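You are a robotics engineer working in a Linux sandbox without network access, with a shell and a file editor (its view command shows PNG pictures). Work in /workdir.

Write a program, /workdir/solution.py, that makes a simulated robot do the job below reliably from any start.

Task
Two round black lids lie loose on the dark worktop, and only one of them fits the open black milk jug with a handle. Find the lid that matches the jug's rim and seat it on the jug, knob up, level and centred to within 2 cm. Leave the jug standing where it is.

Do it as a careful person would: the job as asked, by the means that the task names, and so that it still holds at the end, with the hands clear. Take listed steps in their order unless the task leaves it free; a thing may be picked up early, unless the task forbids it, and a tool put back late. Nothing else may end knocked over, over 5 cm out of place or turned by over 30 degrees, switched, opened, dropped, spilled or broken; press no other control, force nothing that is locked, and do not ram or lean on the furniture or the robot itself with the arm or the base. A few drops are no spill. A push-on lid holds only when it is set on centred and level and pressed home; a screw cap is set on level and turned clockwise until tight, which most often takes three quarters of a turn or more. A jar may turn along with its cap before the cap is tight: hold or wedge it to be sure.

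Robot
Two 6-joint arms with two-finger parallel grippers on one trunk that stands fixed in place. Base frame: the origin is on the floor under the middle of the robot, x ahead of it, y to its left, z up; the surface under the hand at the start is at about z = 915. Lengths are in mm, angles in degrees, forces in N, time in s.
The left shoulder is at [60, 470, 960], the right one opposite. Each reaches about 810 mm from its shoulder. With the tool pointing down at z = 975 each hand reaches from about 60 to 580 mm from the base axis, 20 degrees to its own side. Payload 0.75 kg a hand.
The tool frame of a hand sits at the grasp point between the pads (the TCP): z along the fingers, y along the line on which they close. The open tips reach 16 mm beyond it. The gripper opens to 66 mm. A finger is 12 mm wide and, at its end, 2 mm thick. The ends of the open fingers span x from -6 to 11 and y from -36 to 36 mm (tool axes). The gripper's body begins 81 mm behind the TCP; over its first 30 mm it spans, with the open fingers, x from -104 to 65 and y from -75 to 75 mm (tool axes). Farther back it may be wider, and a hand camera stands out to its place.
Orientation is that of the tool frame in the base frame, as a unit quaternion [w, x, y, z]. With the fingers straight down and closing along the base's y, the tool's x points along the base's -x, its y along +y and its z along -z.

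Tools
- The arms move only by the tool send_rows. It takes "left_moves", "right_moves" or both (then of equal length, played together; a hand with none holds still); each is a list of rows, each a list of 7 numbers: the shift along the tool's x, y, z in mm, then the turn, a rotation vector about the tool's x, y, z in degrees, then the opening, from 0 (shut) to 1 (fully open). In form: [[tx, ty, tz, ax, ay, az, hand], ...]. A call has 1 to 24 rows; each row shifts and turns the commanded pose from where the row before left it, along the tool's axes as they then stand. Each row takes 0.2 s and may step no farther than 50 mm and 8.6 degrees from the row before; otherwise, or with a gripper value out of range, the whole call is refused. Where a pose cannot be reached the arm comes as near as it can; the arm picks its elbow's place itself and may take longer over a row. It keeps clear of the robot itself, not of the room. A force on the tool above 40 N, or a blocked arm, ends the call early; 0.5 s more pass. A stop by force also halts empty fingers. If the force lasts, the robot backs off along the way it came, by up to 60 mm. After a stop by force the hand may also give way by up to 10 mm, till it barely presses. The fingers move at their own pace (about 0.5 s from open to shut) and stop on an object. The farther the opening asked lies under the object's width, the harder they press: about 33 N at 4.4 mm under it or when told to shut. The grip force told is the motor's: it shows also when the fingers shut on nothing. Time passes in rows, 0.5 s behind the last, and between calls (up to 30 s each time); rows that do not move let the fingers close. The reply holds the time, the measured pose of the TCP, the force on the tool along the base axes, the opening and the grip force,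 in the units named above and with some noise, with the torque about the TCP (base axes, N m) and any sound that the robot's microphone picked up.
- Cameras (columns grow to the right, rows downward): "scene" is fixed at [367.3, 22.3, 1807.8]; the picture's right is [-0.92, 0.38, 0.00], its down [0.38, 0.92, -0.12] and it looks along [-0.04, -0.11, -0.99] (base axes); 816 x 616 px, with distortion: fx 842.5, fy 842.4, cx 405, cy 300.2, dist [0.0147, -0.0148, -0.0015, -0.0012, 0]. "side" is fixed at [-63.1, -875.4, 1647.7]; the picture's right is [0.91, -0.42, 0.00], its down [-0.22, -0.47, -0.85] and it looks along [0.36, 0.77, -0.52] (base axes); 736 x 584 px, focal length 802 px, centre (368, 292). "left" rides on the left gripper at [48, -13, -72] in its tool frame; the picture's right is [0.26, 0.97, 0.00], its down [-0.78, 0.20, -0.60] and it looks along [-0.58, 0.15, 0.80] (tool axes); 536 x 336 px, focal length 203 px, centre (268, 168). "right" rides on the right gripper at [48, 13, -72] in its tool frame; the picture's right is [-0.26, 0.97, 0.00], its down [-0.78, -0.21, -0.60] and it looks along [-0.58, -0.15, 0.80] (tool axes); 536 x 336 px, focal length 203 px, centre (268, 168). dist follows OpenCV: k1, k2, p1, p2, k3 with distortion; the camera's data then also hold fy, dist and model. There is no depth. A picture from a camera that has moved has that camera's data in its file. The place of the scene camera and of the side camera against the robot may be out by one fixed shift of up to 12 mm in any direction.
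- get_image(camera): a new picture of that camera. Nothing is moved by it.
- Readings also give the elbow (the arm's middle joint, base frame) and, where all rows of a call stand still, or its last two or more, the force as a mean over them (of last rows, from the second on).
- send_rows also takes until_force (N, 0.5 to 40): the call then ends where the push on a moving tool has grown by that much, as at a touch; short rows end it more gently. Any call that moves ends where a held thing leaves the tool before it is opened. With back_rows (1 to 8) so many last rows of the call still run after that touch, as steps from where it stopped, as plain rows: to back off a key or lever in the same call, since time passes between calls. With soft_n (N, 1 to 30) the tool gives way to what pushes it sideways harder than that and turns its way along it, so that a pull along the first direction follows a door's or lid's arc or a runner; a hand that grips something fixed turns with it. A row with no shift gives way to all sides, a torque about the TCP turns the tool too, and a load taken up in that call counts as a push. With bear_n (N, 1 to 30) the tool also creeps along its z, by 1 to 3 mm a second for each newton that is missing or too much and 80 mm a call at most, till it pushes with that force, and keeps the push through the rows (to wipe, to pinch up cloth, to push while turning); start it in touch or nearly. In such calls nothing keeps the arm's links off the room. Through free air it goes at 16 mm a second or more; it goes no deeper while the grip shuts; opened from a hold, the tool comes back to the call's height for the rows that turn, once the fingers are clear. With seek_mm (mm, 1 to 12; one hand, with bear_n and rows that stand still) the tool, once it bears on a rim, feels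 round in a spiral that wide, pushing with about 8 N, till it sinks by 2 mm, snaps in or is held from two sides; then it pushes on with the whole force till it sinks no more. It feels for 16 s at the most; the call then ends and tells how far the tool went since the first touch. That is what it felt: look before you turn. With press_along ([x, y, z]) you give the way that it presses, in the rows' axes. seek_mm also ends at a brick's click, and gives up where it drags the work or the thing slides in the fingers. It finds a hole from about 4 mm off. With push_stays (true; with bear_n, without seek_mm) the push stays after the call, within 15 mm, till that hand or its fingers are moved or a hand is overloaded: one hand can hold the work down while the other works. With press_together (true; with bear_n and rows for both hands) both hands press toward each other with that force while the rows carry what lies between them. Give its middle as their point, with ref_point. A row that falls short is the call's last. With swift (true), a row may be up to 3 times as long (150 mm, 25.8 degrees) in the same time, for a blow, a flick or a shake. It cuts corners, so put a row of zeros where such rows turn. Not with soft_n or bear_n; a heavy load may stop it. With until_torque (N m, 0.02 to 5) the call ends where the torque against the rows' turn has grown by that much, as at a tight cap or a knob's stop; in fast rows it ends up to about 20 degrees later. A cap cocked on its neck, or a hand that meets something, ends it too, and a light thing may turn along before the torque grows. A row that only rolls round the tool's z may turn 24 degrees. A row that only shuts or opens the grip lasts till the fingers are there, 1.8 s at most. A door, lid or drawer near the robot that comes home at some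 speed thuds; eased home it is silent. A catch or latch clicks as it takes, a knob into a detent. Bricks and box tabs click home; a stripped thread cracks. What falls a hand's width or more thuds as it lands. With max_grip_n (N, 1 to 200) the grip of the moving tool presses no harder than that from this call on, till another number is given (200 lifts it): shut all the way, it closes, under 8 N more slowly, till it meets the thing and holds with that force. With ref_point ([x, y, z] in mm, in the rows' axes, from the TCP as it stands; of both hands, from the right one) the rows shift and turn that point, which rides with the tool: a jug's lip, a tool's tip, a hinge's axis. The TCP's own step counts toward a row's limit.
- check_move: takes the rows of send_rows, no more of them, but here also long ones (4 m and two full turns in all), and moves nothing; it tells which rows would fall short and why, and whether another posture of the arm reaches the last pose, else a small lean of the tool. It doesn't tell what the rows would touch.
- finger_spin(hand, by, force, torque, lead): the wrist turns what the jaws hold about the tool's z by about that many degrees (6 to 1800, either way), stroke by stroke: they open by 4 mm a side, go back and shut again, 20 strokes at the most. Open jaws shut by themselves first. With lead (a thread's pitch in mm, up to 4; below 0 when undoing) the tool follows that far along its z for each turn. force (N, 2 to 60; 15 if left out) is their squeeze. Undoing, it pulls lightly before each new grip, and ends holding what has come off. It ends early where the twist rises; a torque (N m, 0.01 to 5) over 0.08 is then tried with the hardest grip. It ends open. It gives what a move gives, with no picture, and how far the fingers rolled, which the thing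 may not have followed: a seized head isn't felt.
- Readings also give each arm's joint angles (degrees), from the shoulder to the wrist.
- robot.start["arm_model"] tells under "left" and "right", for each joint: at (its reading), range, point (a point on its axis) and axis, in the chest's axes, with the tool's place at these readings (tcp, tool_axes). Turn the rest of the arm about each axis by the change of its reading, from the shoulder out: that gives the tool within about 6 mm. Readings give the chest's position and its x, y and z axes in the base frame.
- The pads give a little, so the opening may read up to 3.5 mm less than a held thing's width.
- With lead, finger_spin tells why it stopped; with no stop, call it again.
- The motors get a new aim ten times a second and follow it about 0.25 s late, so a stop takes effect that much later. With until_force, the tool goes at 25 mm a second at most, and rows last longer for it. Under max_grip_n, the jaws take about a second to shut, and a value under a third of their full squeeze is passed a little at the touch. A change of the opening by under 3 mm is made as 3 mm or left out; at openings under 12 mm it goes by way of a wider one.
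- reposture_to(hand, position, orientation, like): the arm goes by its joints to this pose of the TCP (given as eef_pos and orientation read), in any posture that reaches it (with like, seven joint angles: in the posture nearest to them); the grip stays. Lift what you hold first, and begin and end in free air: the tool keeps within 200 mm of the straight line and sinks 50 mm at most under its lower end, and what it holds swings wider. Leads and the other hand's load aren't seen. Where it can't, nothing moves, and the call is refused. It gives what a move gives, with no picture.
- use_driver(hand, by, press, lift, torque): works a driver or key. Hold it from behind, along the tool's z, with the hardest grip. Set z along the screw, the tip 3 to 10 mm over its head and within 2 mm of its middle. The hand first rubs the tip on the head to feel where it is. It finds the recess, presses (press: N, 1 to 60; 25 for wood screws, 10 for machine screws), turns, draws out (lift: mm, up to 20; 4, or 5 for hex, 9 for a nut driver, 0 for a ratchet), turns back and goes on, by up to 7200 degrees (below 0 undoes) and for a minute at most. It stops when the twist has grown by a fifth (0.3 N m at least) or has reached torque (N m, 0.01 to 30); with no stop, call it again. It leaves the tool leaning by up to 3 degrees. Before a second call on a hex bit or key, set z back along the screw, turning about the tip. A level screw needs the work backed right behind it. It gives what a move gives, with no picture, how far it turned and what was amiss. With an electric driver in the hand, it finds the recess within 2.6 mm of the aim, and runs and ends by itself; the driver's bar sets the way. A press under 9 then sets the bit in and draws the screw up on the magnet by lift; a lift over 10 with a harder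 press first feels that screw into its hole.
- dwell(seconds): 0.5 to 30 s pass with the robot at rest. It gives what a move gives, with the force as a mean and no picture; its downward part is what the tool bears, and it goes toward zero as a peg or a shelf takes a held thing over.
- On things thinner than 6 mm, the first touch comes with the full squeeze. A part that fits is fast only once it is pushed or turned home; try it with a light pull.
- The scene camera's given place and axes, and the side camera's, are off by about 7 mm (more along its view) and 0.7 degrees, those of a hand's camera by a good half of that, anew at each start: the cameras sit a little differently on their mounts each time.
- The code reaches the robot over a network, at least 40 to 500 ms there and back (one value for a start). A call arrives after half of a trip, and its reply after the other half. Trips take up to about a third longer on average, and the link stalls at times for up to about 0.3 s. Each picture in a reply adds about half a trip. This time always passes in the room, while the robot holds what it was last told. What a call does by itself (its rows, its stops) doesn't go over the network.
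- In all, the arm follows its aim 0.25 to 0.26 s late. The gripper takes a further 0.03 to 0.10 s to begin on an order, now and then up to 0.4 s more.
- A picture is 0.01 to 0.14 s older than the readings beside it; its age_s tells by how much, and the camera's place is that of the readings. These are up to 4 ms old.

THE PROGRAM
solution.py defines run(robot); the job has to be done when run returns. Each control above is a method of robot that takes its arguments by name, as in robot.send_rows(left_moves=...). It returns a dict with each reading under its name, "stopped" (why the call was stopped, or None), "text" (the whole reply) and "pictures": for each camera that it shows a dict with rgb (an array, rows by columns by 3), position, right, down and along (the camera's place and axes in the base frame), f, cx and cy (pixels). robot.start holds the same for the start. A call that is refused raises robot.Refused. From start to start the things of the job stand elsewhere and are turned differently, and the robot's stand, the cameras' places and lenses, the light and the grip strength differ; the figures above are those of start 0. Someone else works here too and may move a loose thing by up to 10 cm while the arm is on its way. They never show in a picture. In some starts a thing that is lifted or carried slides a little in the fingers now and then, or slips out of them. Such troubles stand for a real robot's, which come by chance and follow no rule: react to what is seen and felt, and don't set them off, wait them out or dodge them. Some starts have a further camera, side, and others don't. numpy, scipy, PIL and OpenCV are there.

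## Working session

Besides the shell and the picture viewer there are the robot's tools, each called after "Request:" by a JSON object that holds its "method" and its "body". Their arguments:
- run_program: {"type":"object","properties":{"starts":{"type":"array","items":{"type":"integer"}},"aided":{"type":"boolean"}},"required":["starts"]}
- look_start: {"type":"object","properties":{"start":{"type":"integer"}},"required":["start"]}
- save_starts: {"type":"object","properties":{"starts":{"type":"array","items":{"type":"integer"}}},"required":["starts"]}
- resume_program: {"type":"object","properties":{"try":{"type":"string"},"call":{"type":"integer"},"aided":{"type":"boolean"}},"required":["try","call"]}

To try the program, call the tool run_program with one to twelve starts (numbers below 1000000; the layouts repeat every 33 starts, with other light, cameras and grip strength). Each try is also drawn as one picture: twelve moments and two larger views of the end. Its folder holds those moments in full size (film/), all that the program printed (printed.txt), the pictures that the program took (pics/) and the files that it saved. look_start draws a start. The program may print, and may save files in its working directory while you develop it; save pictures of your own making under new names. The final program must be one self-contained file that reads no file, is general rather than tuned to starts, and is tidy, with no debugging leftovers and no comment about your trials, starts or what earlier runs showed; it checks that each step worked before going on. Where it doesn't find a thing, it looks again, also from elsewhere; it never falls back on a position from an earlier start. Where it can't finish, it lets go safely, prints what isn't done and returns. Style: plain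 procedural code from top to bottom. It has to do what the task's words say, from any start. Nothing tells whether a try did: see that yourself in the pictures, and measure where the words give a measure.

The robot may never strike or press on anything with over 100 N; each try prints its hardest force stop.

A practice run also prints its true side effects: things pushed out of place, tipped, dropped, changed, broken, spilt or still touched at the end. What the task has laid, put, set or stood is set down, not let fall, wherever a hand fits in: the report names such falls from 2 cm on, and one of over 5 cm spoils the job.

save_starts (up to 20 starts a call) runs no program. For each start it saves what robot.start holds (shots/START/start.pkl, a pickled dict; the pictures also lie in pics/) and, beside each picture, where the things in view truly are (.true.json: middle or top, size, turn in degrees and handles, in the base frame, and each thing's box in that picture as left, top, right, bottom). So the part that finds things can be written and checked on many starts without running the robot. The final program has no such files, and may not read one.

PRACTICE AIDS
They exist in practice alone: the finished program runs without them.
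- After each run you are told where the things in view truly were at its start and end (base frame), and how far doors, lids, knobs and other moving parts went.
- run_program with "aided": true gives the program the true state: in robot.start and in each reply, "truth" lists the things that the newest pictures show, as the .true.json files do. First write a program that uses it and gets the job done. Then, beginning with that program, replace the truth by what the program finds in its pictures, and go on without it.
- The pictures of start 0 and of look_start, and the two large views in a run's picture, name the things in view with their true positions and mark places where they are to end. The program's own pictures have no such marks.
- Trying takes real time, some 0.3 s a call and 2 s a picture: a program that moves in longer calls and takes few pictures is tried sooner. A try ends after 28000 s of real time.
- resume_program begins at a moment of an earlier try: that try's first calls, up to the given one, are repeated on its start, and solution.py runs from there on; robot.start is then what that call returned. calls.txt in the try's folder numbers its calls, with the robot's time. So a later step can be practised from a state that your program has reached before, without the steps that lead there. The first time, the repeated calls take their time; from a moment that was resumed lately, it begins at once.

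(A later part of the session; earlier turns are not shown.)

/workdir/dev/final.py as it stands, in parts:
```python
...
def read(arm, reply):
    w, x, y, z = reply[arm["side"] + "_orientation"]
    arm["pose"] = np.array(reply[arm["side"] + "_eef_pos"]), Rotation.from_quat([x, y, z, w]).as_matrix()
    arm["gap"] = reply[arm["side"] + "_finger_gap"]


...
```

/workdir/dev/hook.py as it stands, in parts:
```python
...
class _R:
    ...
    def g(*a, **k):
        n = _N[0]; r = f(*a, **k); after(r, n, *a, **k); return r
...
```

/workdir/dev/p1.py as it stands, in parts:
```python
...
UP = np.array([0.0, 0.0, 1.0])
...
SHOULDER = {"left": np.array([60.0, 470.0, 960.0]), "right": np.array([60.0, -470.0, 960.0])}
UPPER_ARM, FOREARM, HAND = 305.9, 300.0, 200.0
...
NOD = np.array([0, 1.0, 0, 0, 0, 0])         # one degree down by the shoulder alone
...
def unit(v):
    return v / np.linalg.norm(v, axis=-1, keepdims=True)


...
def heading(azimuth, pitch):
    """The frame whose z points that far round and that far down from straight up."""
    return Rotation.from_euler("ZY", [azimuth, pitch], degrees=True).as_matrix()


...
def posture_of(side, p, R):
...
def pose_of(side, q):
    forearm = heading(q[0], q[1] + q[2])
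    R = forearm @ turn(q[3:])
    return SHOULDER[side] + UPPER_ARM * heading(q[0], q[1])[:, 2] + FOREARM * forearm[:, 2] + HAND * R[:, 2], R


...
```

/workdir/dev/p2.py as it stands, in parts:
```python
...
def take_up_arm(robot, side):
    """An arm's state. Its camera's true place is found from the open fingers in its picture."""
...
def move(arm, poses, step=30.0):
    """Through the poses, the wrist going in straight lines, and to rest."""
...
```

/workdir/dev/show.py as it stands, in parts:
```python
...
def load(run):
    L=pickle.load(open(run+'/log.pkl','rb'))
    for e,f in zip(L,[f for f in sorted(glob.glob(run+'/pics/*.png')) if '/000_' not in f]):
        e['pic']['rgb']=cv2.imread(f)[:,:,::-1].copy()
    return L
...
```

View /tmp/a.png

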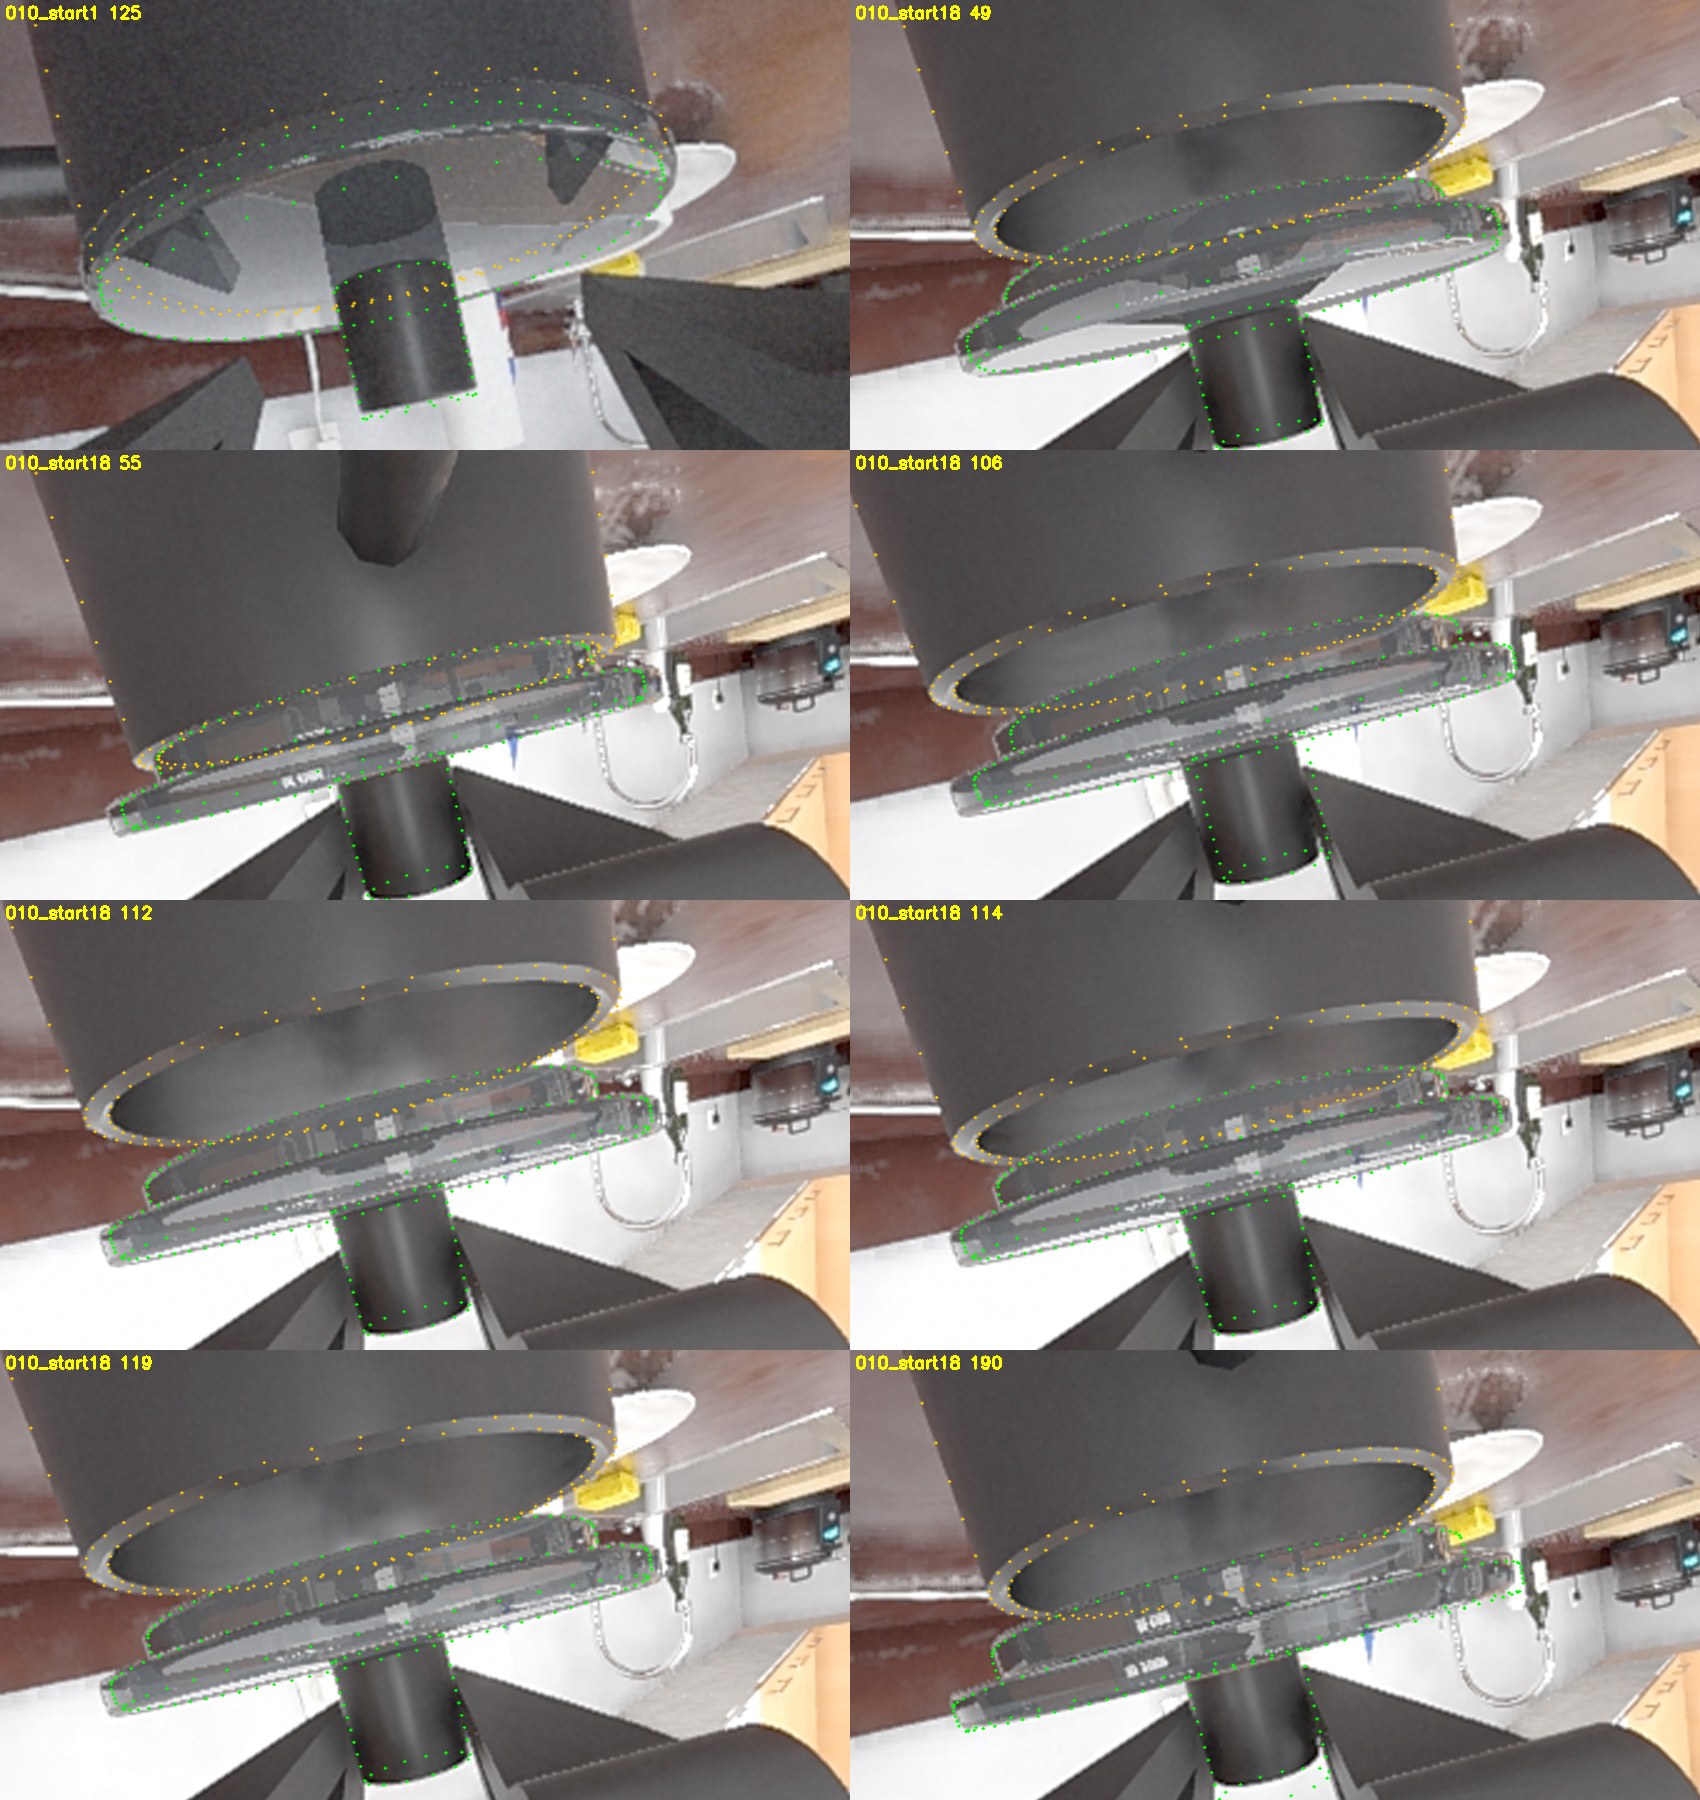

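```bash
cd /workdir
cat > dev/e5.py <<'E'
import pickle
def run(robot):
    arms = {side: take_up_arm(robot, side) for side in SHOULDER}
    rng=np.random.default_rng(0); LOG=[]
    def safe(f,*a):
        try: f(*a); return 0
        except RuntimeError as e: print('stop',f.__name__,str(e)[40:70]); return 1
    for a in arms.values():
        for _ in range(4):
            p,R=a['aim']
            if not safe(move,a,[(np.array([200.,.85*SHOULDER[a['side']][1],1180]),heading(0,180))],15.): break
    for side,arm in arms.items():
        sg=1 if side=='left' else -1
        for name,az,el,sw in (('bent',-45*sg,75,20*sg),('far',-45*sg,24,0)):
            # TCP at z=1120
            R=heading(az+sw,125); D=np.sqrt(UPPER_ARM**2+FOREARM**2+2*UPPER_ARM*FOREARM*np.cos(np.radians(el)))
            wz=1120-HAND*R[2,2]-960; w=SHOULDER[side]+np.sqrt(D*D-wz*wz)*heading(az,90)[:,2]+wz*UP
            p=w+HAND*R[:,2]; goal=posture_of(side,p,R); print(side,name,p.round(),goal.round())
            if name=='bent': safe(move,arm,[(p+50*UP,R)])
            else:
                q=posture_of(side,*arm['aim']); q2=goal.copy(); q2[2]=50; q2[1]-=18
                safe(move,arm,[pose_of(side,q2)]); q2[2]=el; safe(move,arm,[pose_of(side,q2+k*np.array([0,0,50-el,0,0,0])) for k in (.75,.5,.25,0)],20.)
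            for vn,B,step in (('sh18',[0,3.2,0,0,0,0],18.),('all18',[1,3.2,2,1.5,1.5,1.5],18.),('all8',[1,3.2,2,1.5,1.5,1.5],8.),('sew12',[0,3.2,2,0,1.5,0],12.)):
                B=np.array(B,float)
                for k in range(5):
                    off=rng.uniform(-2,2,3); off-=unit(p-SHOULDER[side])*(off@unit(p-SHOULDER[side]))*.5
                    aim=posture_of(side,p+off,R)
                    s=safe(move,arm,[pose_of(side,aim-B),pose_of(side,aim)],step); q1=posture_of(side,*arm['pose']); P1=arm['pose']
                    s+=safe(nod,arm,1.3,4.); q2=posture_of(side,*arm['pose'])
                    LOG.append((side,name,vn,aim,q1,q2,s))
            q=posture_of(side,*arm['aim'])
            if name=='far':
                safe(move,arm,[pose_of(side,q-[0,10,2,0,0,0])],15.)
                safe(move,arm,[pose_of(side,q+[0,-8.5,e,0,-e/2,0]) for e in (5,10,15,20)],20.)
        safe(move,arm,[(np.array([200.,.85*SHOULDER[side][1],1180]),heading(0,180))])
    pickle.dump(LOG,open('log5.pkl','wb'))
E
cat dev/p1.py dev/p2.py dev/e5.py > solution.py
```

```text
(no output)
```

Request:
{"method": "run_program", "body": {"starts": [19,46], "aided": true}}

```text
start 19: the program ran to its end; ended at 495 s after 174 calls; force stops 7, the hardest at 40 N; side effects: none; picture: runs/011_start19/film.png
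truly, at the start (base frame, mm): frother lid middle [459.0, -205.0, 932.0], turned 106.0 degrees; frother jug middle [617.0, 13.0, 970.0], turned 130.0 degrees; blender lid middle [510.0, -360.0, 934.0], turned 0.0 degrees; dishwasher wash button middle [398.0, 360.0, 830.0], slid to -0.0 (shut 0.0, open 2.0); dishwasher rinse button middle [398.0, 310.0, 830.0], slid to -0.0 (shut 0.0, open 2.0); used mug middle [573.0, 291.0, 961.0], turned 40.0 degrees; used plate middle [620.0, 500.0, 927.0], turned 40.0 degrees; capsule lid middle [678.0, -200.0, 1147.0], turned to -0.0 degrees (shut 0.0, open 100.0)
truly, at the end (base frame, mm): frother lid middle [459.0, -205.0, 932.0], turned 106.0 degrees; frother jug middle [617.0, 13.0, 970.0], turned 130.0 degrees; blender lid middle [510.0, -360.0, 934.0], turned 0.0 degrees; dishwasher wash button middle [398.0, 360.0, 830.0], slid to -0.0 (shut 0.0, open 2.0); dishwasher rinse button middle [398.0, 310.0, 830.0], slid to -0.0 (shut 0.0, open 2.0); used mug middle [573.0, 291.0, 961.0], turned 40.0 degrees
truly, parts that move: dishwasher wash button slides from 0 (shut) to 2 (open) mm: -0 at the start, -0 to -0 on the way, -0 at the end; dishwasher rinse button slides from 0 (shut) to 2 (open) mm: -0 at the start, -0 to -0 on the way, -0 at the end; capsule lid turns from 0 (shut) to 100 (open) degrees: -0 at the start, -0 to -0 on the way, -0 at the end; frother whisk turns from 0 (shut) to 360 (open) degrees: 0 at the start, 0 to 0 on the way, 0 at the end; frother button slides from 0 (shut) to 2 (open) mm: -0 at the start, -0 to -0 on the way, -0 at the end; short coffee button slides from 0 (shut) to 2 (open) mm: -0 at the start, -0 to -0 on the way, -0 at the end; long coffee button slides from 0 (shut)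 to 2 (open) mm: -0 at the start, -0 to -0 on the way, -0 at the end
left bent [ 487.  122. 1120.] [-45.  18.  75. -19.  32.  -7.]
left far [ 547.  -17. 1120.] [-45.  51.  24.   0.  50.  -0.]
stop move  4 (left hand): the force on t
stop move  7 (left hand): the force on t
right bent [ 487. -122. 1120.] [45. 18. 75. 19. 32.  7.]
right far [ 547.   17. 1120.] [45. 51. 24. -0. 50.  0.]
stop move w 7 (right hand): the force on
stop move w 5 (right hand): the force on
stop move w 6 (right hand): the force on
stop move w 4 (right hand): the force on
stop move w 4 (right hand): the force on

start 46: the program ran to its end; ended at 437 s after 174 calls; force stops 13, the hardest at 40 N; side effects: none; picture: runs/011_start46/film.png
truly, at the start (base frame, mm): frother lid middle [430.0, -129.0, 932.0], turned 127.0 degrees; frother jug middle [415.0, 66.0, 970.0], turned 148.0 degrees; frother whisk middle [433.0, 55.0, 929.0], turned to 0.0 degrees (shut 0.0, open 360.0); used mug middle [523.0, 291.0, 961.0], turned 40.0 degrees; blender lid middle [460.0, -360.0, 934.0], turned 0.0 degrees; capsule lid middle [628.0, -200.0, 1147.0], turned to -0.0 degrees (shut 0.0, open 100.0); dishwasher rinse button middle [348.0, 310.0, 830.0], slid to -0.0 (shut 0.0, open 2.0); dishwasher wash button middle [348.0, 360.0, 830.0], slid to -0.0 (shut 0.0, open 2.0)
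truly, at the end (base frame, mm): frother lid middle [430.0, -129.0, 932.0], turned 127.0 degrees; frother jug middle [415.0, 66.0, 970.0], turned 148.0 degrees; blender lid middle [460.0, -360.0, 934.0], turned 0.0 degrees; dishwasher wash button middle [348.0, 360.0, 830.0], slid to -0.0 (shut 0.0, open 2.0); dishwasher rinse button middle [348.0, 310.0, 830.0], slid to -0.0 (shut 0.0, open 2.0); used mug middle [523.0, 291.0, 961.0], turned 40.0 degrees
truly, parts that move: frother whisk turns from 0 (shut) to 360 (open) degrees: 0 at the start, 0 to 0 on the way, 0 at the end; capsule lid turns from 0 (shut) to 100 (open) degrees: -0 at the start, -0 to -0 on the way, -0 at the end; dishwasher rinse button slides from 0 (shut) to 2 (open) mm: -0 at the start, -0 to -0 on the way, -0 at the end; dishwasher wash button slides from 0 (shut) to 2 (open) mm: -0 at the start, -0 to -0 on the way, -0 at the end; frother button slides from 0 (shut) to 2 (open) mm: -0 at the start, -0 to -0 on the way, -0 at the end
left bent [ 487.  122. 1120.] [-45.  18.  75. -19.  32.  -7.]
left far [ 547.  -17. 1120.] [-45.  51.  24.   0.  50.  -0.]
stop move  4 (left hand): the force on t
stop move  5 (left hand): the force on t
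stop move  9 (left hand): the force on t
stop move  10 (left hand): the force on 
stop move  6 (left hand): the force on t
stop move  5 (left hand): the force on t
right bent [ 487. -122. 1120.] [45. 18. 75. 19. 32.  7.]
right far [ 547.   17. 1120.] [45. 51. 24. -0. 50.  0.]
stop move w 5 (right hand): the force on
stop move w 4 (right hand): the force on
stop move w 4 (right hand): the force on
stop move w 5 (right hand): the force on
stop move w 7 (right hand): the force on
stop move w 4 (right hand): the force on
stop move w 3 (right hand): the force on
```

```bash
cd /workdir; cat > dev/a5.py <<'E'
import pickle,sys
exec(open('/workdir/dev/p1.py').read())
np.set_printoptions(precision=2,suppress=True,linewidth=200)
tip=np.array([21,0,19.])
def land(side,q):
    p,R=pose_of(side,q); x=p+R@tip-SHOULDER[side]
    return np.array([np.linalg.norm(x),np.arctan2(x[1],x[0])*np.hypot(x[0],x[1]),x[2]])
for run in sys.argv[1:]:
    L=pickle.load(open(f'runs/{run}/log5.pkl','rb'))
    for i in range(0,len(L),5):
        G=L[i:i+5]; side,name,vn=G[0][:3]; ok=[g for g in G if not g[6]]
        if len(ok)<2: print(run,side,name,vn,'stops',len(G)-len(ok)); continue
        e1=np.array([land(side,g[4])-land(side,g[3]) for g in ok]); e2=np.array([land(side,g[5])-land(side,g[4]) for g in ok])
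        dq=np.array([g[3]-g[4] for g in ok]); dq2=np.array([g[5]-g[4] for g in ok])
        print(run[4:],side[0],name,vn.ljust(5),'st',len(G)-len(ok),'hover sd',e1.std(0,ddof=1),'nod mean',e2.mean(0),'sd',e2.std(0,ddof=1),'| bias',dq.mean(0).round(1),'nod dq',dq2.mean(0).round(1))
E
python3 dev/a5.py 011_start19 011_start46
```

```text
start19 l bent sh18  st 0 hover sd [0.82 1.25 1.69] nod mean [ -0.03  -2.39 -12.55] sd [0.14 0.28 1.38] | bias [ 0.1 -0.1  0.1  0.5 -0.1 -0.2] nod dq [ 0.   1.3  0.   0.1 -0.  -0.1]
start19 l bent all18 st 0 hover sd [0.99 0.63 0.55] nod mean [ -1.08  -0.95 -14.76] sd [0.52 0.87 1.65] | bias [ 0.2 -0.1  0.4  0.3 -0.1 -0.1] nod dq [ 0.1  1.3  0.3  0.  -0.1  0. ]
start19 l bent all8  st 0 hover sd [0.38 0.53 0.7 ] nod mean [ -0.86  -1.21 -13.99] sd [0.46 0.57 1.37] | bias [ 0.  -0.2  0.4  0.1 -0.1 -0.1] nod dq [ 0.1  1.3  0.3  0.1 -0.1  0. ]
start19 l bent sew12 st 0 hover sd [0.59 0.55 0.79] nod mean [ -1.11  -1.59 -14.44] sd [0.44 0.28 1.42] | bias [-0.1 -0.2  0.5 -0.  -0.2 -0.2] nod dq [ 0.   1.3  0.2  0.   0.  -0.1]
start19 l far sh18  st 1 hover sd [0.65 1.24 4.09] nod mean [ -0.16  -1.67 -14.66] sd [0.35 0.39 0.41] | bias [-0.1 -0.8  1.   0.1 -0.7 -0.1] nod dq [ 0.   1.1  0.1 -0.  -0.1  0. ]
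start19 l far all18 st 0 hover sd [1.01 0.75 1.15] nod mean [ -1.14  -1.56 -20.15] sd [0.56 0.47 2.24] | bias [ 0.2 -0.1  0.7  0.4 -0.2  0. ] nod dq [ 0.1  1.4  0.4  0.2  0.1 -0.1]
start19 l far all8  st 1 hover sd [0.39 0.78 3.04] nod mean [ -0.94  -1.62 -18.41] sd [0.5  0.64 3.34] | bias [ 0.1  1.1 -0.7  0.1  0.8 -0.2] nod dq [ 0.1  1.4  0.2  0.1  0.1 -0. ]
start19 l far sew12 st 0 hover sd [0.73 0.78 2.48] nod mean [ -0.25  -2.17 -17.73] sd [0.99 0.65 3.93] | bias [ 0.   0.7 -0.3  0.1  0.6 -0.2] nod dq [ 0.   1.4  0.1 -0.  -0.   0. ]
start19 r bent sh18  st 0 hover sd [0.59 0.56 1.69] nod mean [  0.21   1.9  -13.03] sd [0.28 0.19 1.07] | bias [ 0.2  0.5 -0.4  0.3 -0.1 -0.4] nod dq [-0.   1.4  0.   0.2 -0.1  0.1]
start19 r bent all18 st 0 hover sd [0.41 0.62 0.9 ] nod mean [ -1.31   2.25 -14.8 ] sd [0.3  1.11 1.34] | bias [ 0.3  0.4 -0.1  0.4  0.3 -0.3] nod dq [0.  1.3 0.1 0.  0.2 0.1]
start19 r bent all8  st 0 hover sd [0.65 0.58 0.71] nod mean [ -2.23   1.77 -14.43] sd [0.76 0.68 1.83] | bias [ 0.4  0.2  0.2  0.7 -0.  -0.2] nod dq [0.1 1.2 0.3 0.2 0.2 0.2]
start19 r bent sew12 st 0 hover sd [0.3  0.42 0.3 ] nod mean [ -1.33   1.21 -14.97] sd [0.48 0.32 1.02] | bias [ 0.4  0.3  0.2  0.8 -0.2 -0.3] nod dq [0.  1.4 0.2 0.2 0.2 0. ]
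start19 r far sh18  st 0 hover sd [0.79 1.21 3.39] nod mean [  0.37   3.27 -18.04] sd [0.73 0.79 2.67] | bias [ 0.2 -0.2 -0.   0.5 -0.5 -0.4] nod dq [ 0.   1.8 -0.5 -0.2  0.3 -0. ]
start19 r far all18 st 0 hover sd [1.08 0.72 3.  ] nod mean [ -0.75   2.27 -17.76] sd [0.93 0.6  2.5 ] | bias [ 0.3 -0.5  0.8  0.8 -0.6 -0.3] nod dq [0.1 1.3 0.2 0.2 0.1 0. ]
start19 r far all8  st 1 hover sd [0.44 0.53 1.39] nod mean [ -0.68   2.33 -17.08] sd [0.52 0.6  0.92] | bias [ 0.3 -0.5  0.6  0.8 -0.4 -0.4] nod dq [ 0.1  1.3  0.1  0.2  0.1 -0. ]
start19 r far sew12 st 2 hover sd [0.37 0.33 2.25] nod mean [ -0.86   2.37 -19.14] sd [0.49 0.78 2.92] | bias [ 0.1  0.4 -0.1  0.2  0.2  0.1] nod dq [-0.   1.6 -0.3 -0.2  0.5 -0. ]
start46 l bent sh18  st 0 hover sd [0.81 1.11 2.08] nod mean [  0.21  -2.92 -12.96] sd [0.46 1.16 1.02] | bias [-0.1  0.8 -0.2  0.1  0.1  0.4] nod dq [-0.   1.4 -0.1  0.1  0.  -0. ]
start46 l bent all18 st 0 hover sd [0.48 0.67 0.9 ] nod mean [ -0.8   -1.21 -13.99] sd [0.63 0.42 1.03] | bias [-0.   0.7  0.2 -0.   0.   0.7] nod dq [ 0.1  1.3  0.3  0.2 -0.1  0.1]
start46 l bent all8  st 0 hover sd [0.44 0.43 0.7 ] nod mean [ -1.21  -0.62 -14.19] sd [0.51 1.06 1.69] | bias [-0.2  0.7  0.2 -0.3  0.   0.8] nod dq [ 0.1  1.2  0.3  0.  -0.1  0.1]
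start46 l bent sew12 st 0 hover sd [0.6  0.61 0.52] nod mean [ -1.66  -1.31 -15.5 ] sd [0.38 0.76 1.75] | bias [-0.4  0.6  0.4 -0.5 -0.1  0.6] nod dq [0.  1.3 0.3 0.1 0.1 0.1]
start46 l far sh18  st 1 hover sd [0.81 1.8  2.73] nod mean [  0.32  -2.94 -14.54] sd [0.32 0.6  0.33] | bias [-0.2 -0.2  0.2 -0.2 -0.4  0.1] nod dq [-0.   1.3 -0.2  0.1  0.1 -0. ]
start46 l far all18 st 1 hover sd [0.95 2.2  3.45] nod mean [ -1.35  -0.55 -18.97] sd [0.49 0.7  2.34] | bias [ 0.1 -0.   0.   0.1  0.1  0.2] nod dq [0.1 1.2 0.5 0.  0.  0.1]
start46 l far all8  st 2 hover sd [0.55 0.98 2.99] nod mean [ -0.27  -0.81 -15.5 ] sd [0.34 0.56 1.07] | bias [ 0.1  0.1  0.5  0.3 -0.3  0.2] nod dq [ 0.1  1.   0.6  0.2 -0.4  0.2]
start46 l far sew12 st 2 hover sd [0.93 0.61 1.07] nod mean [ -0.52  -1.97 -17.55] sd [1.1  0.18 4.24] | bias [-0.   0.6 -0.2  0.1  0.3 -0. ] nod dq [-0.   1.2  0.4 -0.  -0.2  0. ]
start46 r bent sh18  st 0 hover sd [0.5  1.13 1.82] nod mean [ -0.28   2.01 -12.47] sd [0.4  0.33 1.14] | bias [-0.1  0.4  0.1  0.  -0.2 -0.4] nod dq [-0.   1.2  0.1 -0.1 -0.1 -0.1]
start46 r bent all18 st 0 hover sd [1.21 0.57 1.26] nod mean [ -1.32   3.36 -15.07] sd [1.18 0.51 0.94] | bias [ 0.2  0.4  0.4  0.3 -0.1 -0.3] nod dq [ 0.2  1.3  0.3  0.  -0.   0. ]
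start46 r bent all8  st 0 hover sd [0.44 0.81 0.82] nod mean [ -1.55   2.3  -14.77] sd [0.63 0.76 0.99] | bias [ 0.2  0.2  0.7  0.4 -0.4 -0.3] nod dq [ 0.1  1.2  0.4 -0.1 -0.1  0.1]
start46 r bent sew12 st 0 hover sd [0.75 1.49 1.35] nod mean [ -0.99   1.23 -13.76] sd [0.67 0.45 1.48] | bias [ 0.2  0.1  0.8  0.6 -0.7 -0.3] nod dq [-0.   1.2  0.2  0.1 -0.1  0. ]
start46 r far sh18  st 2 hover sd [0.21 0.64 2.5 ] nod mean [ -0.16   2.85 -15.39] sd [0.24 0.92 3.7 ] | bias [ 0.1 -0.9  1.5  0.3 -1.3 -0.5] nod dq [ 0.   1.1  0.3 -0.1 -0.2  0. ]
start46 r far all18 st 2 hover sd [0.36 0.86 3.26] nod mean [ -0.47   1.88 -13.66] sd [1.06 1.12 3.39] | bias [-0.  -0.3 -0.  -0.  -0.2 -0.2] nod dq [ 0.1  1.   0.2  0.2 -0.   0. ]
start46 r far all8  st 1 hover sd [0.6  0.4  1.97] nod mean [  0.11   2.77 -14.8 ] sd [0.96 0.74 2.99] | bias [ 0.   0.5 -0.9  0.   0.9 -0. ] nod dq [ 0.   1.2  0.1 -0.1 -0.1  0. ]
start46 r far sew12 st 0 hover sd [0.32 0.8  1.79] nod mean [ -0.79   2.36 -18.57] sd [0.49 0.26 3.13] | bias [-0.   0.6  0.3 -0.1  0.1 -0.1] nod dq [0.  1.4 0.2 0.  0.1 0. ]
```

```bash
cd /workdir; cat > dev/e6.py <<'E'
import pickle
np.set_printoptions(precision=2,suppress=True,linewidth=200)
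def run(robot):
    arms = {side: take_up_arm(robot, side) for side in SHOULDER}
    last={}
    class Rb:
        def send_rows(s,**k):
            last['o']=robot.send_rows(**k); return last['o']
    for a in arms.values(): a['robot']=Rb()
    def safe(f,*a):
        try: f(*a); return 0
        except RuntimeError as e: return 1
    for a in arms.values():
        for _ in range(4):
            if not safe(move,a,[(np.array([200.,.85*SHOULDER[a['side']][1],1180]),heading(0,180))],15.): break
    side='right'; arm=arms[side]; az=45; el=24
    def jm(legs,step):
        q=posture_of(side,*arm['aim']); poses=[]
        for d in legs:
            d=np.array(d,float); n=int(np.linalg.norm(pose_of(side,q+d)[0]-pose_of(side,q)[0])/step)+1
            poses+=[pose_of(side,q+d*(k+1)/n) for k in range(n)]; q=q+d
        return safe(move,arm,poses,45.)
    def show(tag,s=0):
        F=np.array(last['o'][side+'_contact_force']); q=posture_of(side,*arm['pose']); b=posture_of(side,*arm['aim'])-q
        u=unit(arm['pose'][0]-HAND*arm['pose'][1][:,2]-SHOULDER[side])
        print(tag,'STOP' if s else '',f"q {q[1]:.2f} {q[2]:.2f} off {b[1]:.2f} {b[2]:.2f} Fr {F@u:.0f} Ft {(F-u*(F@u))[2]:.1f}")
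    R=heading(az,125); D=np.sqrt(UPPER_ARM**2+FOREARM**2+2*UPPER_ARM*FOREARM*np.cos(np.radians(el)))
    wz=1120-HAND*R[2,2]-960; w=SHOULDER[side]+np.sqrt(D*D-wz*wz)*heading(az,90)[:,2]+wz*UP
    goal=posture_of(side,w+HAND*R[:,2],R)
    def home():
        d=goal-posture_of(side,*arm['aim']); return jm([d],10.)
    q2=goal.copy(); q2[2]=50; q2[1]-=18
    safe(move,arm,[pose_of(side,q2)]); show('in')
    show('elbow out',jm([[0,0,-26,0,8,0]],25.)); show('down',home())
    for k in range(6): show('s-',jm([[0,-.7,0,0,0,0]],20.))
    for k in range(6): show('s+',jm([[0,.7,0,0,0,0]],20.))
    for k in range(4): show('e-',jm([[0,0,-.6,0,0,0]],20.))
    for k in range(4): show('e+',jm([[0,0,.6,0,0,0]],20.))
    for step in (16.,8.,4.):
        for pre in (0,-.8,-1.6):
            for _ in range(2):
                s=jm([[0,-.01,pre,0,0,0],[0,-4.2,0,0,0,0]],step); show(f'up {step} {pre}',s)
                if s: home()
                else: s=jm([[0,.01,-pre,0,0,0],[0,4.2,0,0,0,0]],12.); show('     back',s)
    show('raise',jm([[0,0,-1,0,0,0],[0,-16,-1,0,0,0]],12.)); show('bend',jm([[0,1.2,0,0,0,0],[0,0,24,0,-10,0]],25.))
E
cat dev/p1.py dev/p2.py dev/e6.py > solution.py
```

```text
(no output)
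```

Request:
{"method": "run_program", "body": {"starts": [46], "aided": true}}

```text
start 46: the program ran to its end; ended at 130 s after 63 calls; force stops 17, the hardest at 40 N; side effects: frother jug is still touched; picture: runs/012_start46/film.png
truly, at the start (base frame, mm): frother lid middle [430.0, -129.0, 932.0], turned 127.0 degrees; frother jug middle [415.0, 66.0, 970.0], turned 148.0 degrees; frother whisk middle [433.0, 55.0, 929.0], turned to 0.0 degrees (shut 0.0, open 360.0); used mug middle [523.0, 291.0, 961.0], turned 40.0 degrees; blender lid middle [460.0, -360.0, 934.0], turned 0.0 degrees; capsule lid middle [628.0, -200.0, 1147.0], turned to -0.0 degrees (shut 0.0, open 100.0); dishwasher rinse button middle [348.0, 310.0, 830.0], slid to -0.0 (shut 0.0, open 2.0); dishwasher wash button middle [348.0, 360.0, 830.0], slid to -0.0 (shut 0.0, open 2.0)
truly, at the end (base frame, mm): frother lid middle [430.0, -129.0, 932.0], turned 127.0 degrees; frother jug middle [415.0, 66.0, 970.0], turned 148.0 degrees; frother whisk middle [433.0, 55.0, 929.0], turned to 0.0 degrees (shut 0.0, open 360.0); frother button middle [673.0, 55.0, 935.0], slid to -0.0 (shut 0.0, open 2.0); milk frother middle [743.0, 40.0, 935.0], turned -90.0 degrees; capsule coffee machine middle [708.0, -200.0, 1027.0], turned -90.0 degrees; capsule lid middle [628.0, -200.0, 1147.0], turned to -0.0 degrees (shut 0.0, open 100.0); used mug middle [523.0, 291.0, 961.0], turned 40.0 degrees; dishwasher wash button middle [348.0, 360.0, 830.0], slid to -0.0 (shut 0.0, open 2.0); blender lid middle [460.0, -360.0, 934.0], turned 0.0 degrees; dishwasher rinse button middle [348.0, 310.0, 830.0], slid to -0.0 (shut 0.0, open 2.0)
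truly, parts that move: frother whisk turns from 0 (shut) to 360 (open) degrees: 0 at the start, 0 to 0 on the way, 0 at the end; capsule lid turns from 0 (shut) to 100 (open) degrees: -0 at the start, -0 to -0 on the way, -0 at the end; dishwasher rinse button slides from 0 (shut) to 2 (open) mm: -0 at the start, -0 to -0 on the way, -0 at the end; dishwasher wash button slides from 0 (shut) to 2 (open) mm: -0 at the start, -0 to -0 on the way, -0 at the end; frother button slides from 0 (shut) to 2 (open) mm: -0 at the start, -0 to -0 on the way, -0 at the end
 -33 Ft 2.0
down  q 50.61 23.27 off -0.11 0.73 Fr -14 Ft 4.0
s-  q 50.76 22.68 off -0.95 1.32 Fr -6 Ft 0.5
s-  q 50.75 22.38 off -1.65 1.62 Fr -20 Ft -0.9
s-  q 50.93 22.34 off -2.53 1.66 Fr 38 Ft -5.5
s- STOP q 50.14 23.34 off 0.00 0.00 Fr 1 Ft 0.2
s-  q 50.30 22.85 off -0.85 0.49 Fr -3 Ft -1.5
s-  q 50.29 22.42 off -1.54 0.92 Fr -2 Ft -3.6
s+  q 50.19 23.46 off -0.75 -0.12 Fr 3 Ft -4.1
s+  q 50.13 23.63 off 0.01 -0.29 Fr 25 Ft -1.8
s+  q 50.06 23.80 off 0.78 -0.46 Fr -26 Ft 1.9
s+  q 50.88 23.12 off 0.66 0.22 Fr -34 Ft 2.1
s+  q 51.32 22.95 off 0.92 0.39 Fr 11 Ft 3.4
s+  q 52.24 23.32 off 0.70 0.02 Fr -23 Ft 3.6
e-  q 52.67 21.95 off 0.27 0.79 Fr -37 Ft 2.7
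e-  q 52.78 21.82 off 0.17 0.32 Fr 20 Ft 1.1
e-  q 52.68 21.33 off 0.26 0.21 Fr 16 Ft 0.5
e-  q 52.69 21.20 off 0.25 -0.26 Fr -22 Ft 1.0
e+  q 52.73 21.17 off 0.22 0.38 Fr 10 Ft 1.5
e+  q 52.83 21.51 off 0.11 0.63 Fr 17 Ft -0.4
e+  q 52.91 22.23 off 0.04 0.51 Fr 8 Ft -0.9
e+  q 52.75 22.95 off 0.20 0.39 Fr -25 Ft 1.0
up 16.0 0 STOP q 51.46 22.50 off 0.00 0.00 Fr -37 Ft 3.4
up 16.0 0  q 49.11 23.06 off -2.82 0.94 Fr 33 Ft -6.2
     back  q 52.76 22.76 off -2.25 1.24 Fr -37 Ft 3.7
up 16.0 -0.8 STOP q 52.21 21.88 off 0.00 0.00 Fr -35 Ft 3.1
up 16.0 -0.8 STOP q 49.76 23.56 off 0.00 0.00 Fr -37 Ft 3.5
up 16.0 -1.6 STOP q 48.78 23.04 off 0.00 0.00 Fr -33 Ft 3.0
up 16.0 -1.6 STOP q 48.96 22.00 off 0.00 0.00 Fr 19 Ft 1.0
up 8.0 0  q 48.47 23.61 off -2.17 0.39 Fr 15 Ft -6.7
     back  q 50.55 23.59 off -0.05 0.41 Fr -37 Ft 2.5
up 8.0 0 STOP q 49.19 23.70 off 0.00 0.00 Fr -37 Ft 2.6
up 8.0 -0.8  q 48.53 23.15 off -2.23 0.05 Fr 29 Ft -6.1
     back STOP q 48.03 24.60 off 0.00 0.00 Fr -29 Ft 0.4
up 8.0 -0.8 STOP q 45.81 23.43 off 0.00 0.00 Fr -13 Ft 0.8
up 8.0 -1.6  q 48.17 22.61 off -1.87 -0.21 Fr 24 Ft -5.6
     back STOP q 47.73 23.61 off 0.00 0.00 Fr -29 Ft 0.3
up 8.0 -1.6 STOP q 44.86 22.09 off 0.00 0.00 Fr -12 Ft 0.3
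up 4.0 0  q 48.24 23.22 off -1.94 0.78 Fr 27 Ft -6.6
     back  q 49.72 23.83 off 0.78 0.17 Fr -3 Ft 3.3
up 4.0 0  q 48.60 22.42 off -2.30 1.58 Fr 38 Ft -6.0
     back  q 51.39 23.41 off -0.88 0.59 Fr 6 Ft 4.0
up 4.0 -0.8 STOP q 50.25 21.18 off 0.00 0.00 Fr -29 Ft 1.3
up 4.0 -0.8 STOP q 49.32 23.07 off 0.00 0.00 Fr -8 Ft 0.7
up 4.0 -1.6 STOP q 48.62 22.15 off 0.00 0.00 Fr -22 Ft 0.9
up 4.0 -1.6  q 48.61 22.00 off -2.32 0.40 Fr 10 Ft -5.0
     back STOP q 47.87 23.64 off 0.00 0.00 Fr -29 Ft -0.1
raise STOP q 46.45 22.83 off 0.00 0.00 Fr -26 Ft 3.0
bend  q 48.75 45.78 off -1.10 1.04 Fr 30 Ft 0.1
```

```bash
cd /workdir
cat > dev/e7.py <<'E'
np.set_printoptions(precision=2,suppress=True,linewidth=200)
def run(robot):
    arms = {side: take_up_arm(robot, side) for side in SHOULDER}
    for a in arms.values():
        move(a,[(np.array([200.,.85*SHOULDER[a['side']][1],1180]),heading(0,180))],15.)
    side='right'; arm=arms[side]; az=45; el=24
    R=heading(az,125); D=np.sqrt(UPPER_ARM**2+FOREARM**2+2*UPPER_ARM*FOREARM*np.cos(np.radians(el)))
    wz=1130-HAND*R[2,2]-960; w=SHOULDER[side]+np.sqrt(D*D-wz*wz)*heading(az,90)[:,2]+wz*UP
    goal=posture_of(side,w+HAND*R[:,2],R); t=[0]
    def rp(tag,q,text=False):
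        p,R=pose_of(side,q); x,y,z,w=Rotation.from_matrix(R).as_quat()
        try: o=robot.reposture_to(hand=side,position=p.tolist(),orientation=[w,x,y,z],like=[q[0],q[1]-11.3,0,q[2]+11.3,0,q[4],0])
        except robot.Refused as e: print(tag,'refused',str(e)[:150]); return
        read(arm,o); F=np.array(o[side+'_contact_force'])
        print(tag,(o['stopped'] or '')[:70],f"dt {o['time']-t[0]:.1f}",'off',q-posture_of(side,*arm['pose']),f'F {np.linalg.norm(F):.0f}'); t[0]=o['time']
        if text: print(o['text'][:200].split('left_eef')[0])
    near=goal+[0,-19,32,0,-13,0]
    rp('in',near,True)
    for k in range(2):
        rp('out',goal)
        for j in range(3):
            rp(' up',goal-4.2*NOD); rp(' back',goal); rp(' nod',goal+1.3*NOD)
        rp('retreat',near)
E
cat dev/p1.py dev/p2.py dev/e7.py > solution.py
```

```text
(no output)
```

Request:
{"method": "run_program", "body": {"starts": [46], "aided": true}}

```text
start 46: the program ran to its end; ended at 36 s after 25 calls; force stops 2, the hardest at 40 N; side effects: none; picture: runs/013_start46/film.png
truly, at the start (base frame, mm): frother lid middle [430.0, -129.0, 932.0], turned 127.0 degrees; frother jug middle [415.0, 66.0, 970.0], turned 148.0 degrees; frother whisk middle [433.0, 55.0, 929.0], turned to 0.0 degrees (shut 0.0, open 360.0); used mug middle [523.0, 291.0, 961.0], turned 40.0 degrees; blender lid middle [460.0, -360.0, 934.0], turned 0.0 degrees; capsule lid middle [628.0, -200.0, 1147.0], turned to -0.0 degrees (shut 0.0, open 100.0); dishwasher rinse button middle [348.0, 310.0, 830.0], slid to -0.0 (shut 0.0, open 2.0); dishwasher wash button middle [348.0, 360.0, 830.0], slid to -0.0 (shut 0.0, open 2.0)
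truly, at the end (base frame, mm): frother lid middle [430.0, -129.0, 932.0], turned 127.0 degrees; frother jug middle [415.0, 66.0, 970.0], turned 148.0 degrees; frother whisk middle [433.0, 55.0, 929.0], turned to 0.0 degrees (shut 0.0, open 360.0); capsule lid middle [628.0, -200.0, 1147.0], turned to -0.0 degrees (shut 0.0, open 100.0); frother button middle [673.0, 55.0, 935.0], slid to -0.0 (shut 0.0, open 2.0); capsule coffee machine middle [708.0, -200.0, 1027.0], turned -90.0 degrees; milk frother middle [743.0, 40.0, 935.0], turned -90.0 degrees; used mug middle [523.0, 291.0, 961.0], turned 40.0 degrees; blender lid middle [460.0, -360.0, 934.0], turned 0.0 degrees; dishwasher wash button middle [348.0, 360.0, 830.0], slid to -0.0 (shut 0.0, open 2.0); dishwasher rinse button middle [348.0, 310.0, 830.0], slid to -0.0 (shut 0.0, open 2.0)
truly, parts that move: frother whisk turns from 0 (shut) to 360 (open) degrees: 0 at the start, 0 to 0 on the way, 0 at the end; capsule lid turns from 0 (shut) to 100 (open) degrees: -0 at the start, -0 to -0 on the way, -0 at the end; dishwasher rinse button slides from 0 (shut) to 2 (open) mm: -0 at the start, -0 to -0 on the way, -0 at the end; dishwasher wash button slides from 0 (shut) to 2 (open) mm: -0 at the start, -0 to -0 on the way, -0 at the end; frother button slides from 0 (shut) to 2 (open) mm: -0 at the start, -0 to -0 on the way, -0 at the end
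in  dt 12.8 off [ 0.29 -0.26 -0.86  0.16 -0.78 -0.02] F 23
time: 12.8

out  dt 1.5 off [ 0.16 -0.41 -0.87  0.12 -0.07 -0.04] F 37
 up  dt 1.0 off [-0.   -3.54  0.29 -0.33 -1.01  0.15] F 10
 back stopped (right hand): the force on the tool passed its limit at 40 N ( dt 0.9 off [ 0.02  1.28 -0.05 -0.19 -0.41  0.03] F 18
 nod  dt 0.9 off [ 0.02 -0.01 -0.9  -0.19  0.28 -0.01] F 11
 up  dt 1.0 off [ 0.01 -2.94 -0.63 -0.19 -0.04 -0.07] F 9
 back  dt 1.0 off [-0.02 -0.28 -0.52 -0.28 -0.18 -0.07] F 8
 nod  dt 0.9 off [-0.02 -0.11 -0.66 -0.19  0.26 -0.07] F 12
 up  dt 1.0 off [ 0.01 -3.35  0.2  -0.11 -0.86 -0.05] F 10
 back stopped (right hand): the force on the tool passed its limit at 40 N ( dt 0.9 off [ 0.    1.27 -0.21 -0.18 -0.33 -0.01] F 30
 nod  dt 1.0 off [ 0.   -0.17 -0.39 -0.17  0.06 -0.06] F 10
retreat  dt 1.4 off [-0.06 -2.85  0.5  -0.21 -0.75  0.1 ] F 27
out  dt 1.5 off [-0.01 -0.55 -0.59 -0.18 -0.29  0.1 ] F 36
 up  dt 1.0 off [-0.03 -3.02 -0.1  -0.32 -0.09  0.02] F 39
 back  dt 0.9 off [-0.03 -0.1  -0.43 -0.22 -0.09  0.16] F 11
 nod  dt 0.9 off [-0.   -0.35 -0.87 -0.13 -0.01  0.1 ] F 28
 up  dt 1.0 off [-0.06 -3.01 -0.18 -0.38 -0.5   0.1 ] F 16
 back  dt 1.0 off [-0.06 -0.5  -0.57 -0.27 -0.26  0.13] F 36
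 nod  dt 0.9 off [-0.04 -0.5  -0.47 -0.26 -0.38 -0.04] F 34
 up  dt 1.0 off [ 0.01 -2.92  0.13 -0.13 -0.41  0.  ] F 39
 back  dt 1.0 off [-0.04 -0.14 -0.48 -0.25  0.07  0.  ] F 7
 nod  dt 0.9 off [-0.09 -0.43 -0.92 -0.38 -0.05  0.03] F 36
retreat  dt 1.4 off [-0.   -2.91  0.59 -0.04 -0.9   0.16] F 28
```

```bash
cd /workdir; cat runs/013_start46/printed.txt | cut -c1-200
```

```text
in  dt 12.8 off [ 0.29 -0.26 -0.86  0.16 -0.78 -0.02] F 23
time: 12.8

out  dt 1.5 off [ 0.16 -0.41 -0.87  0.12 -0.07 -0.04] F 37
 up  dt 1.0 off [-0.   -3.54  0.29 -0.33 -1.01  0.15] F 10
 back stopped (right hand): the force on the tool passed its limit at 40 N ( dt 0.9 off [ 0.02  1.28 -0.05 -0.19 -0.41  0.03] F 18
 nod  dt 0.9 off [ 0.02 -0.01 -0.9  -0.19  0.28 -0.01] F 11
 up  dt 1.0 off [ 0.01 -2.94 -0.63 -0.19 -0.04 -0.07] F 9
 back  dt 1.0 off [-0.02 -0.28 -0.52 -0.28 -0.18 -0.07] F 8
 nod  dt 0.9 off [-0.02 -0.11 -0.66 -0.19  0.26 -0.07] F 12
 up  dt 1.0 off [ 0.01 -3.35  0.2  -0.11 -0.86 -0.05] F 10
 back stopped (right hand): the force on the tool passed its limit at 40 N ( dt 0.9 off [ 0.    1.27 -0.21 -0.18 -0.33 -0.01] F 30
 nod  dt 1.0 off [ 0.   -0.17 -0.39 -0.17  0.06 -0.06] F 10
retreat  dt 1.4 off [-0.06 -2.85  0.5  -0.21 -0.75  0.1 ] F 27
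out  dt 1.5 off [-0.01 -0.55 -0.59 -0.18 -0.29  0.1 ] F 36
 up  dt 1.0 off [-0.03 -3.02 -0.1  -0.32 -0.09  0.02] F 39
 back  dt 0.9 off [-0.03 -0.1  -0.43 -0.22 -0.09  0.16] F 11
 nod  dt 0.9 off [-0.   -0.35 -0.87 -0.13 -0.01  0.1 ] F 28
 up  dt 1.0 off [-0.06 -3.01 -0.18 -0.38 -0.5   0.1 ] F 16
 back  dt 1.0 off [-0.06 -0.5  -0.57 -0.27 -0.26  0.13] F 36
 nod  dt 0.9 off [-0.04 -0.5  -0.47 -0.26 -0.38 -0.04] F 34
 up  dt 1.0 off [ 0.01 -2.92  0.13 -0.13 -0.41  0.  ] F 39
 back  dt 1.0 off [-0.04 -0.14 -0.48 -0.25  0.07  0.  ] F 7
 nod  dt 0.9 off [-0.09 -0.43 -0.92 -0.38 -0.05  0.03] F 36
retreat  dt 1.4 off [-0.   -2.91  0.59 -0.04 -0.9   0.16] F 28
```

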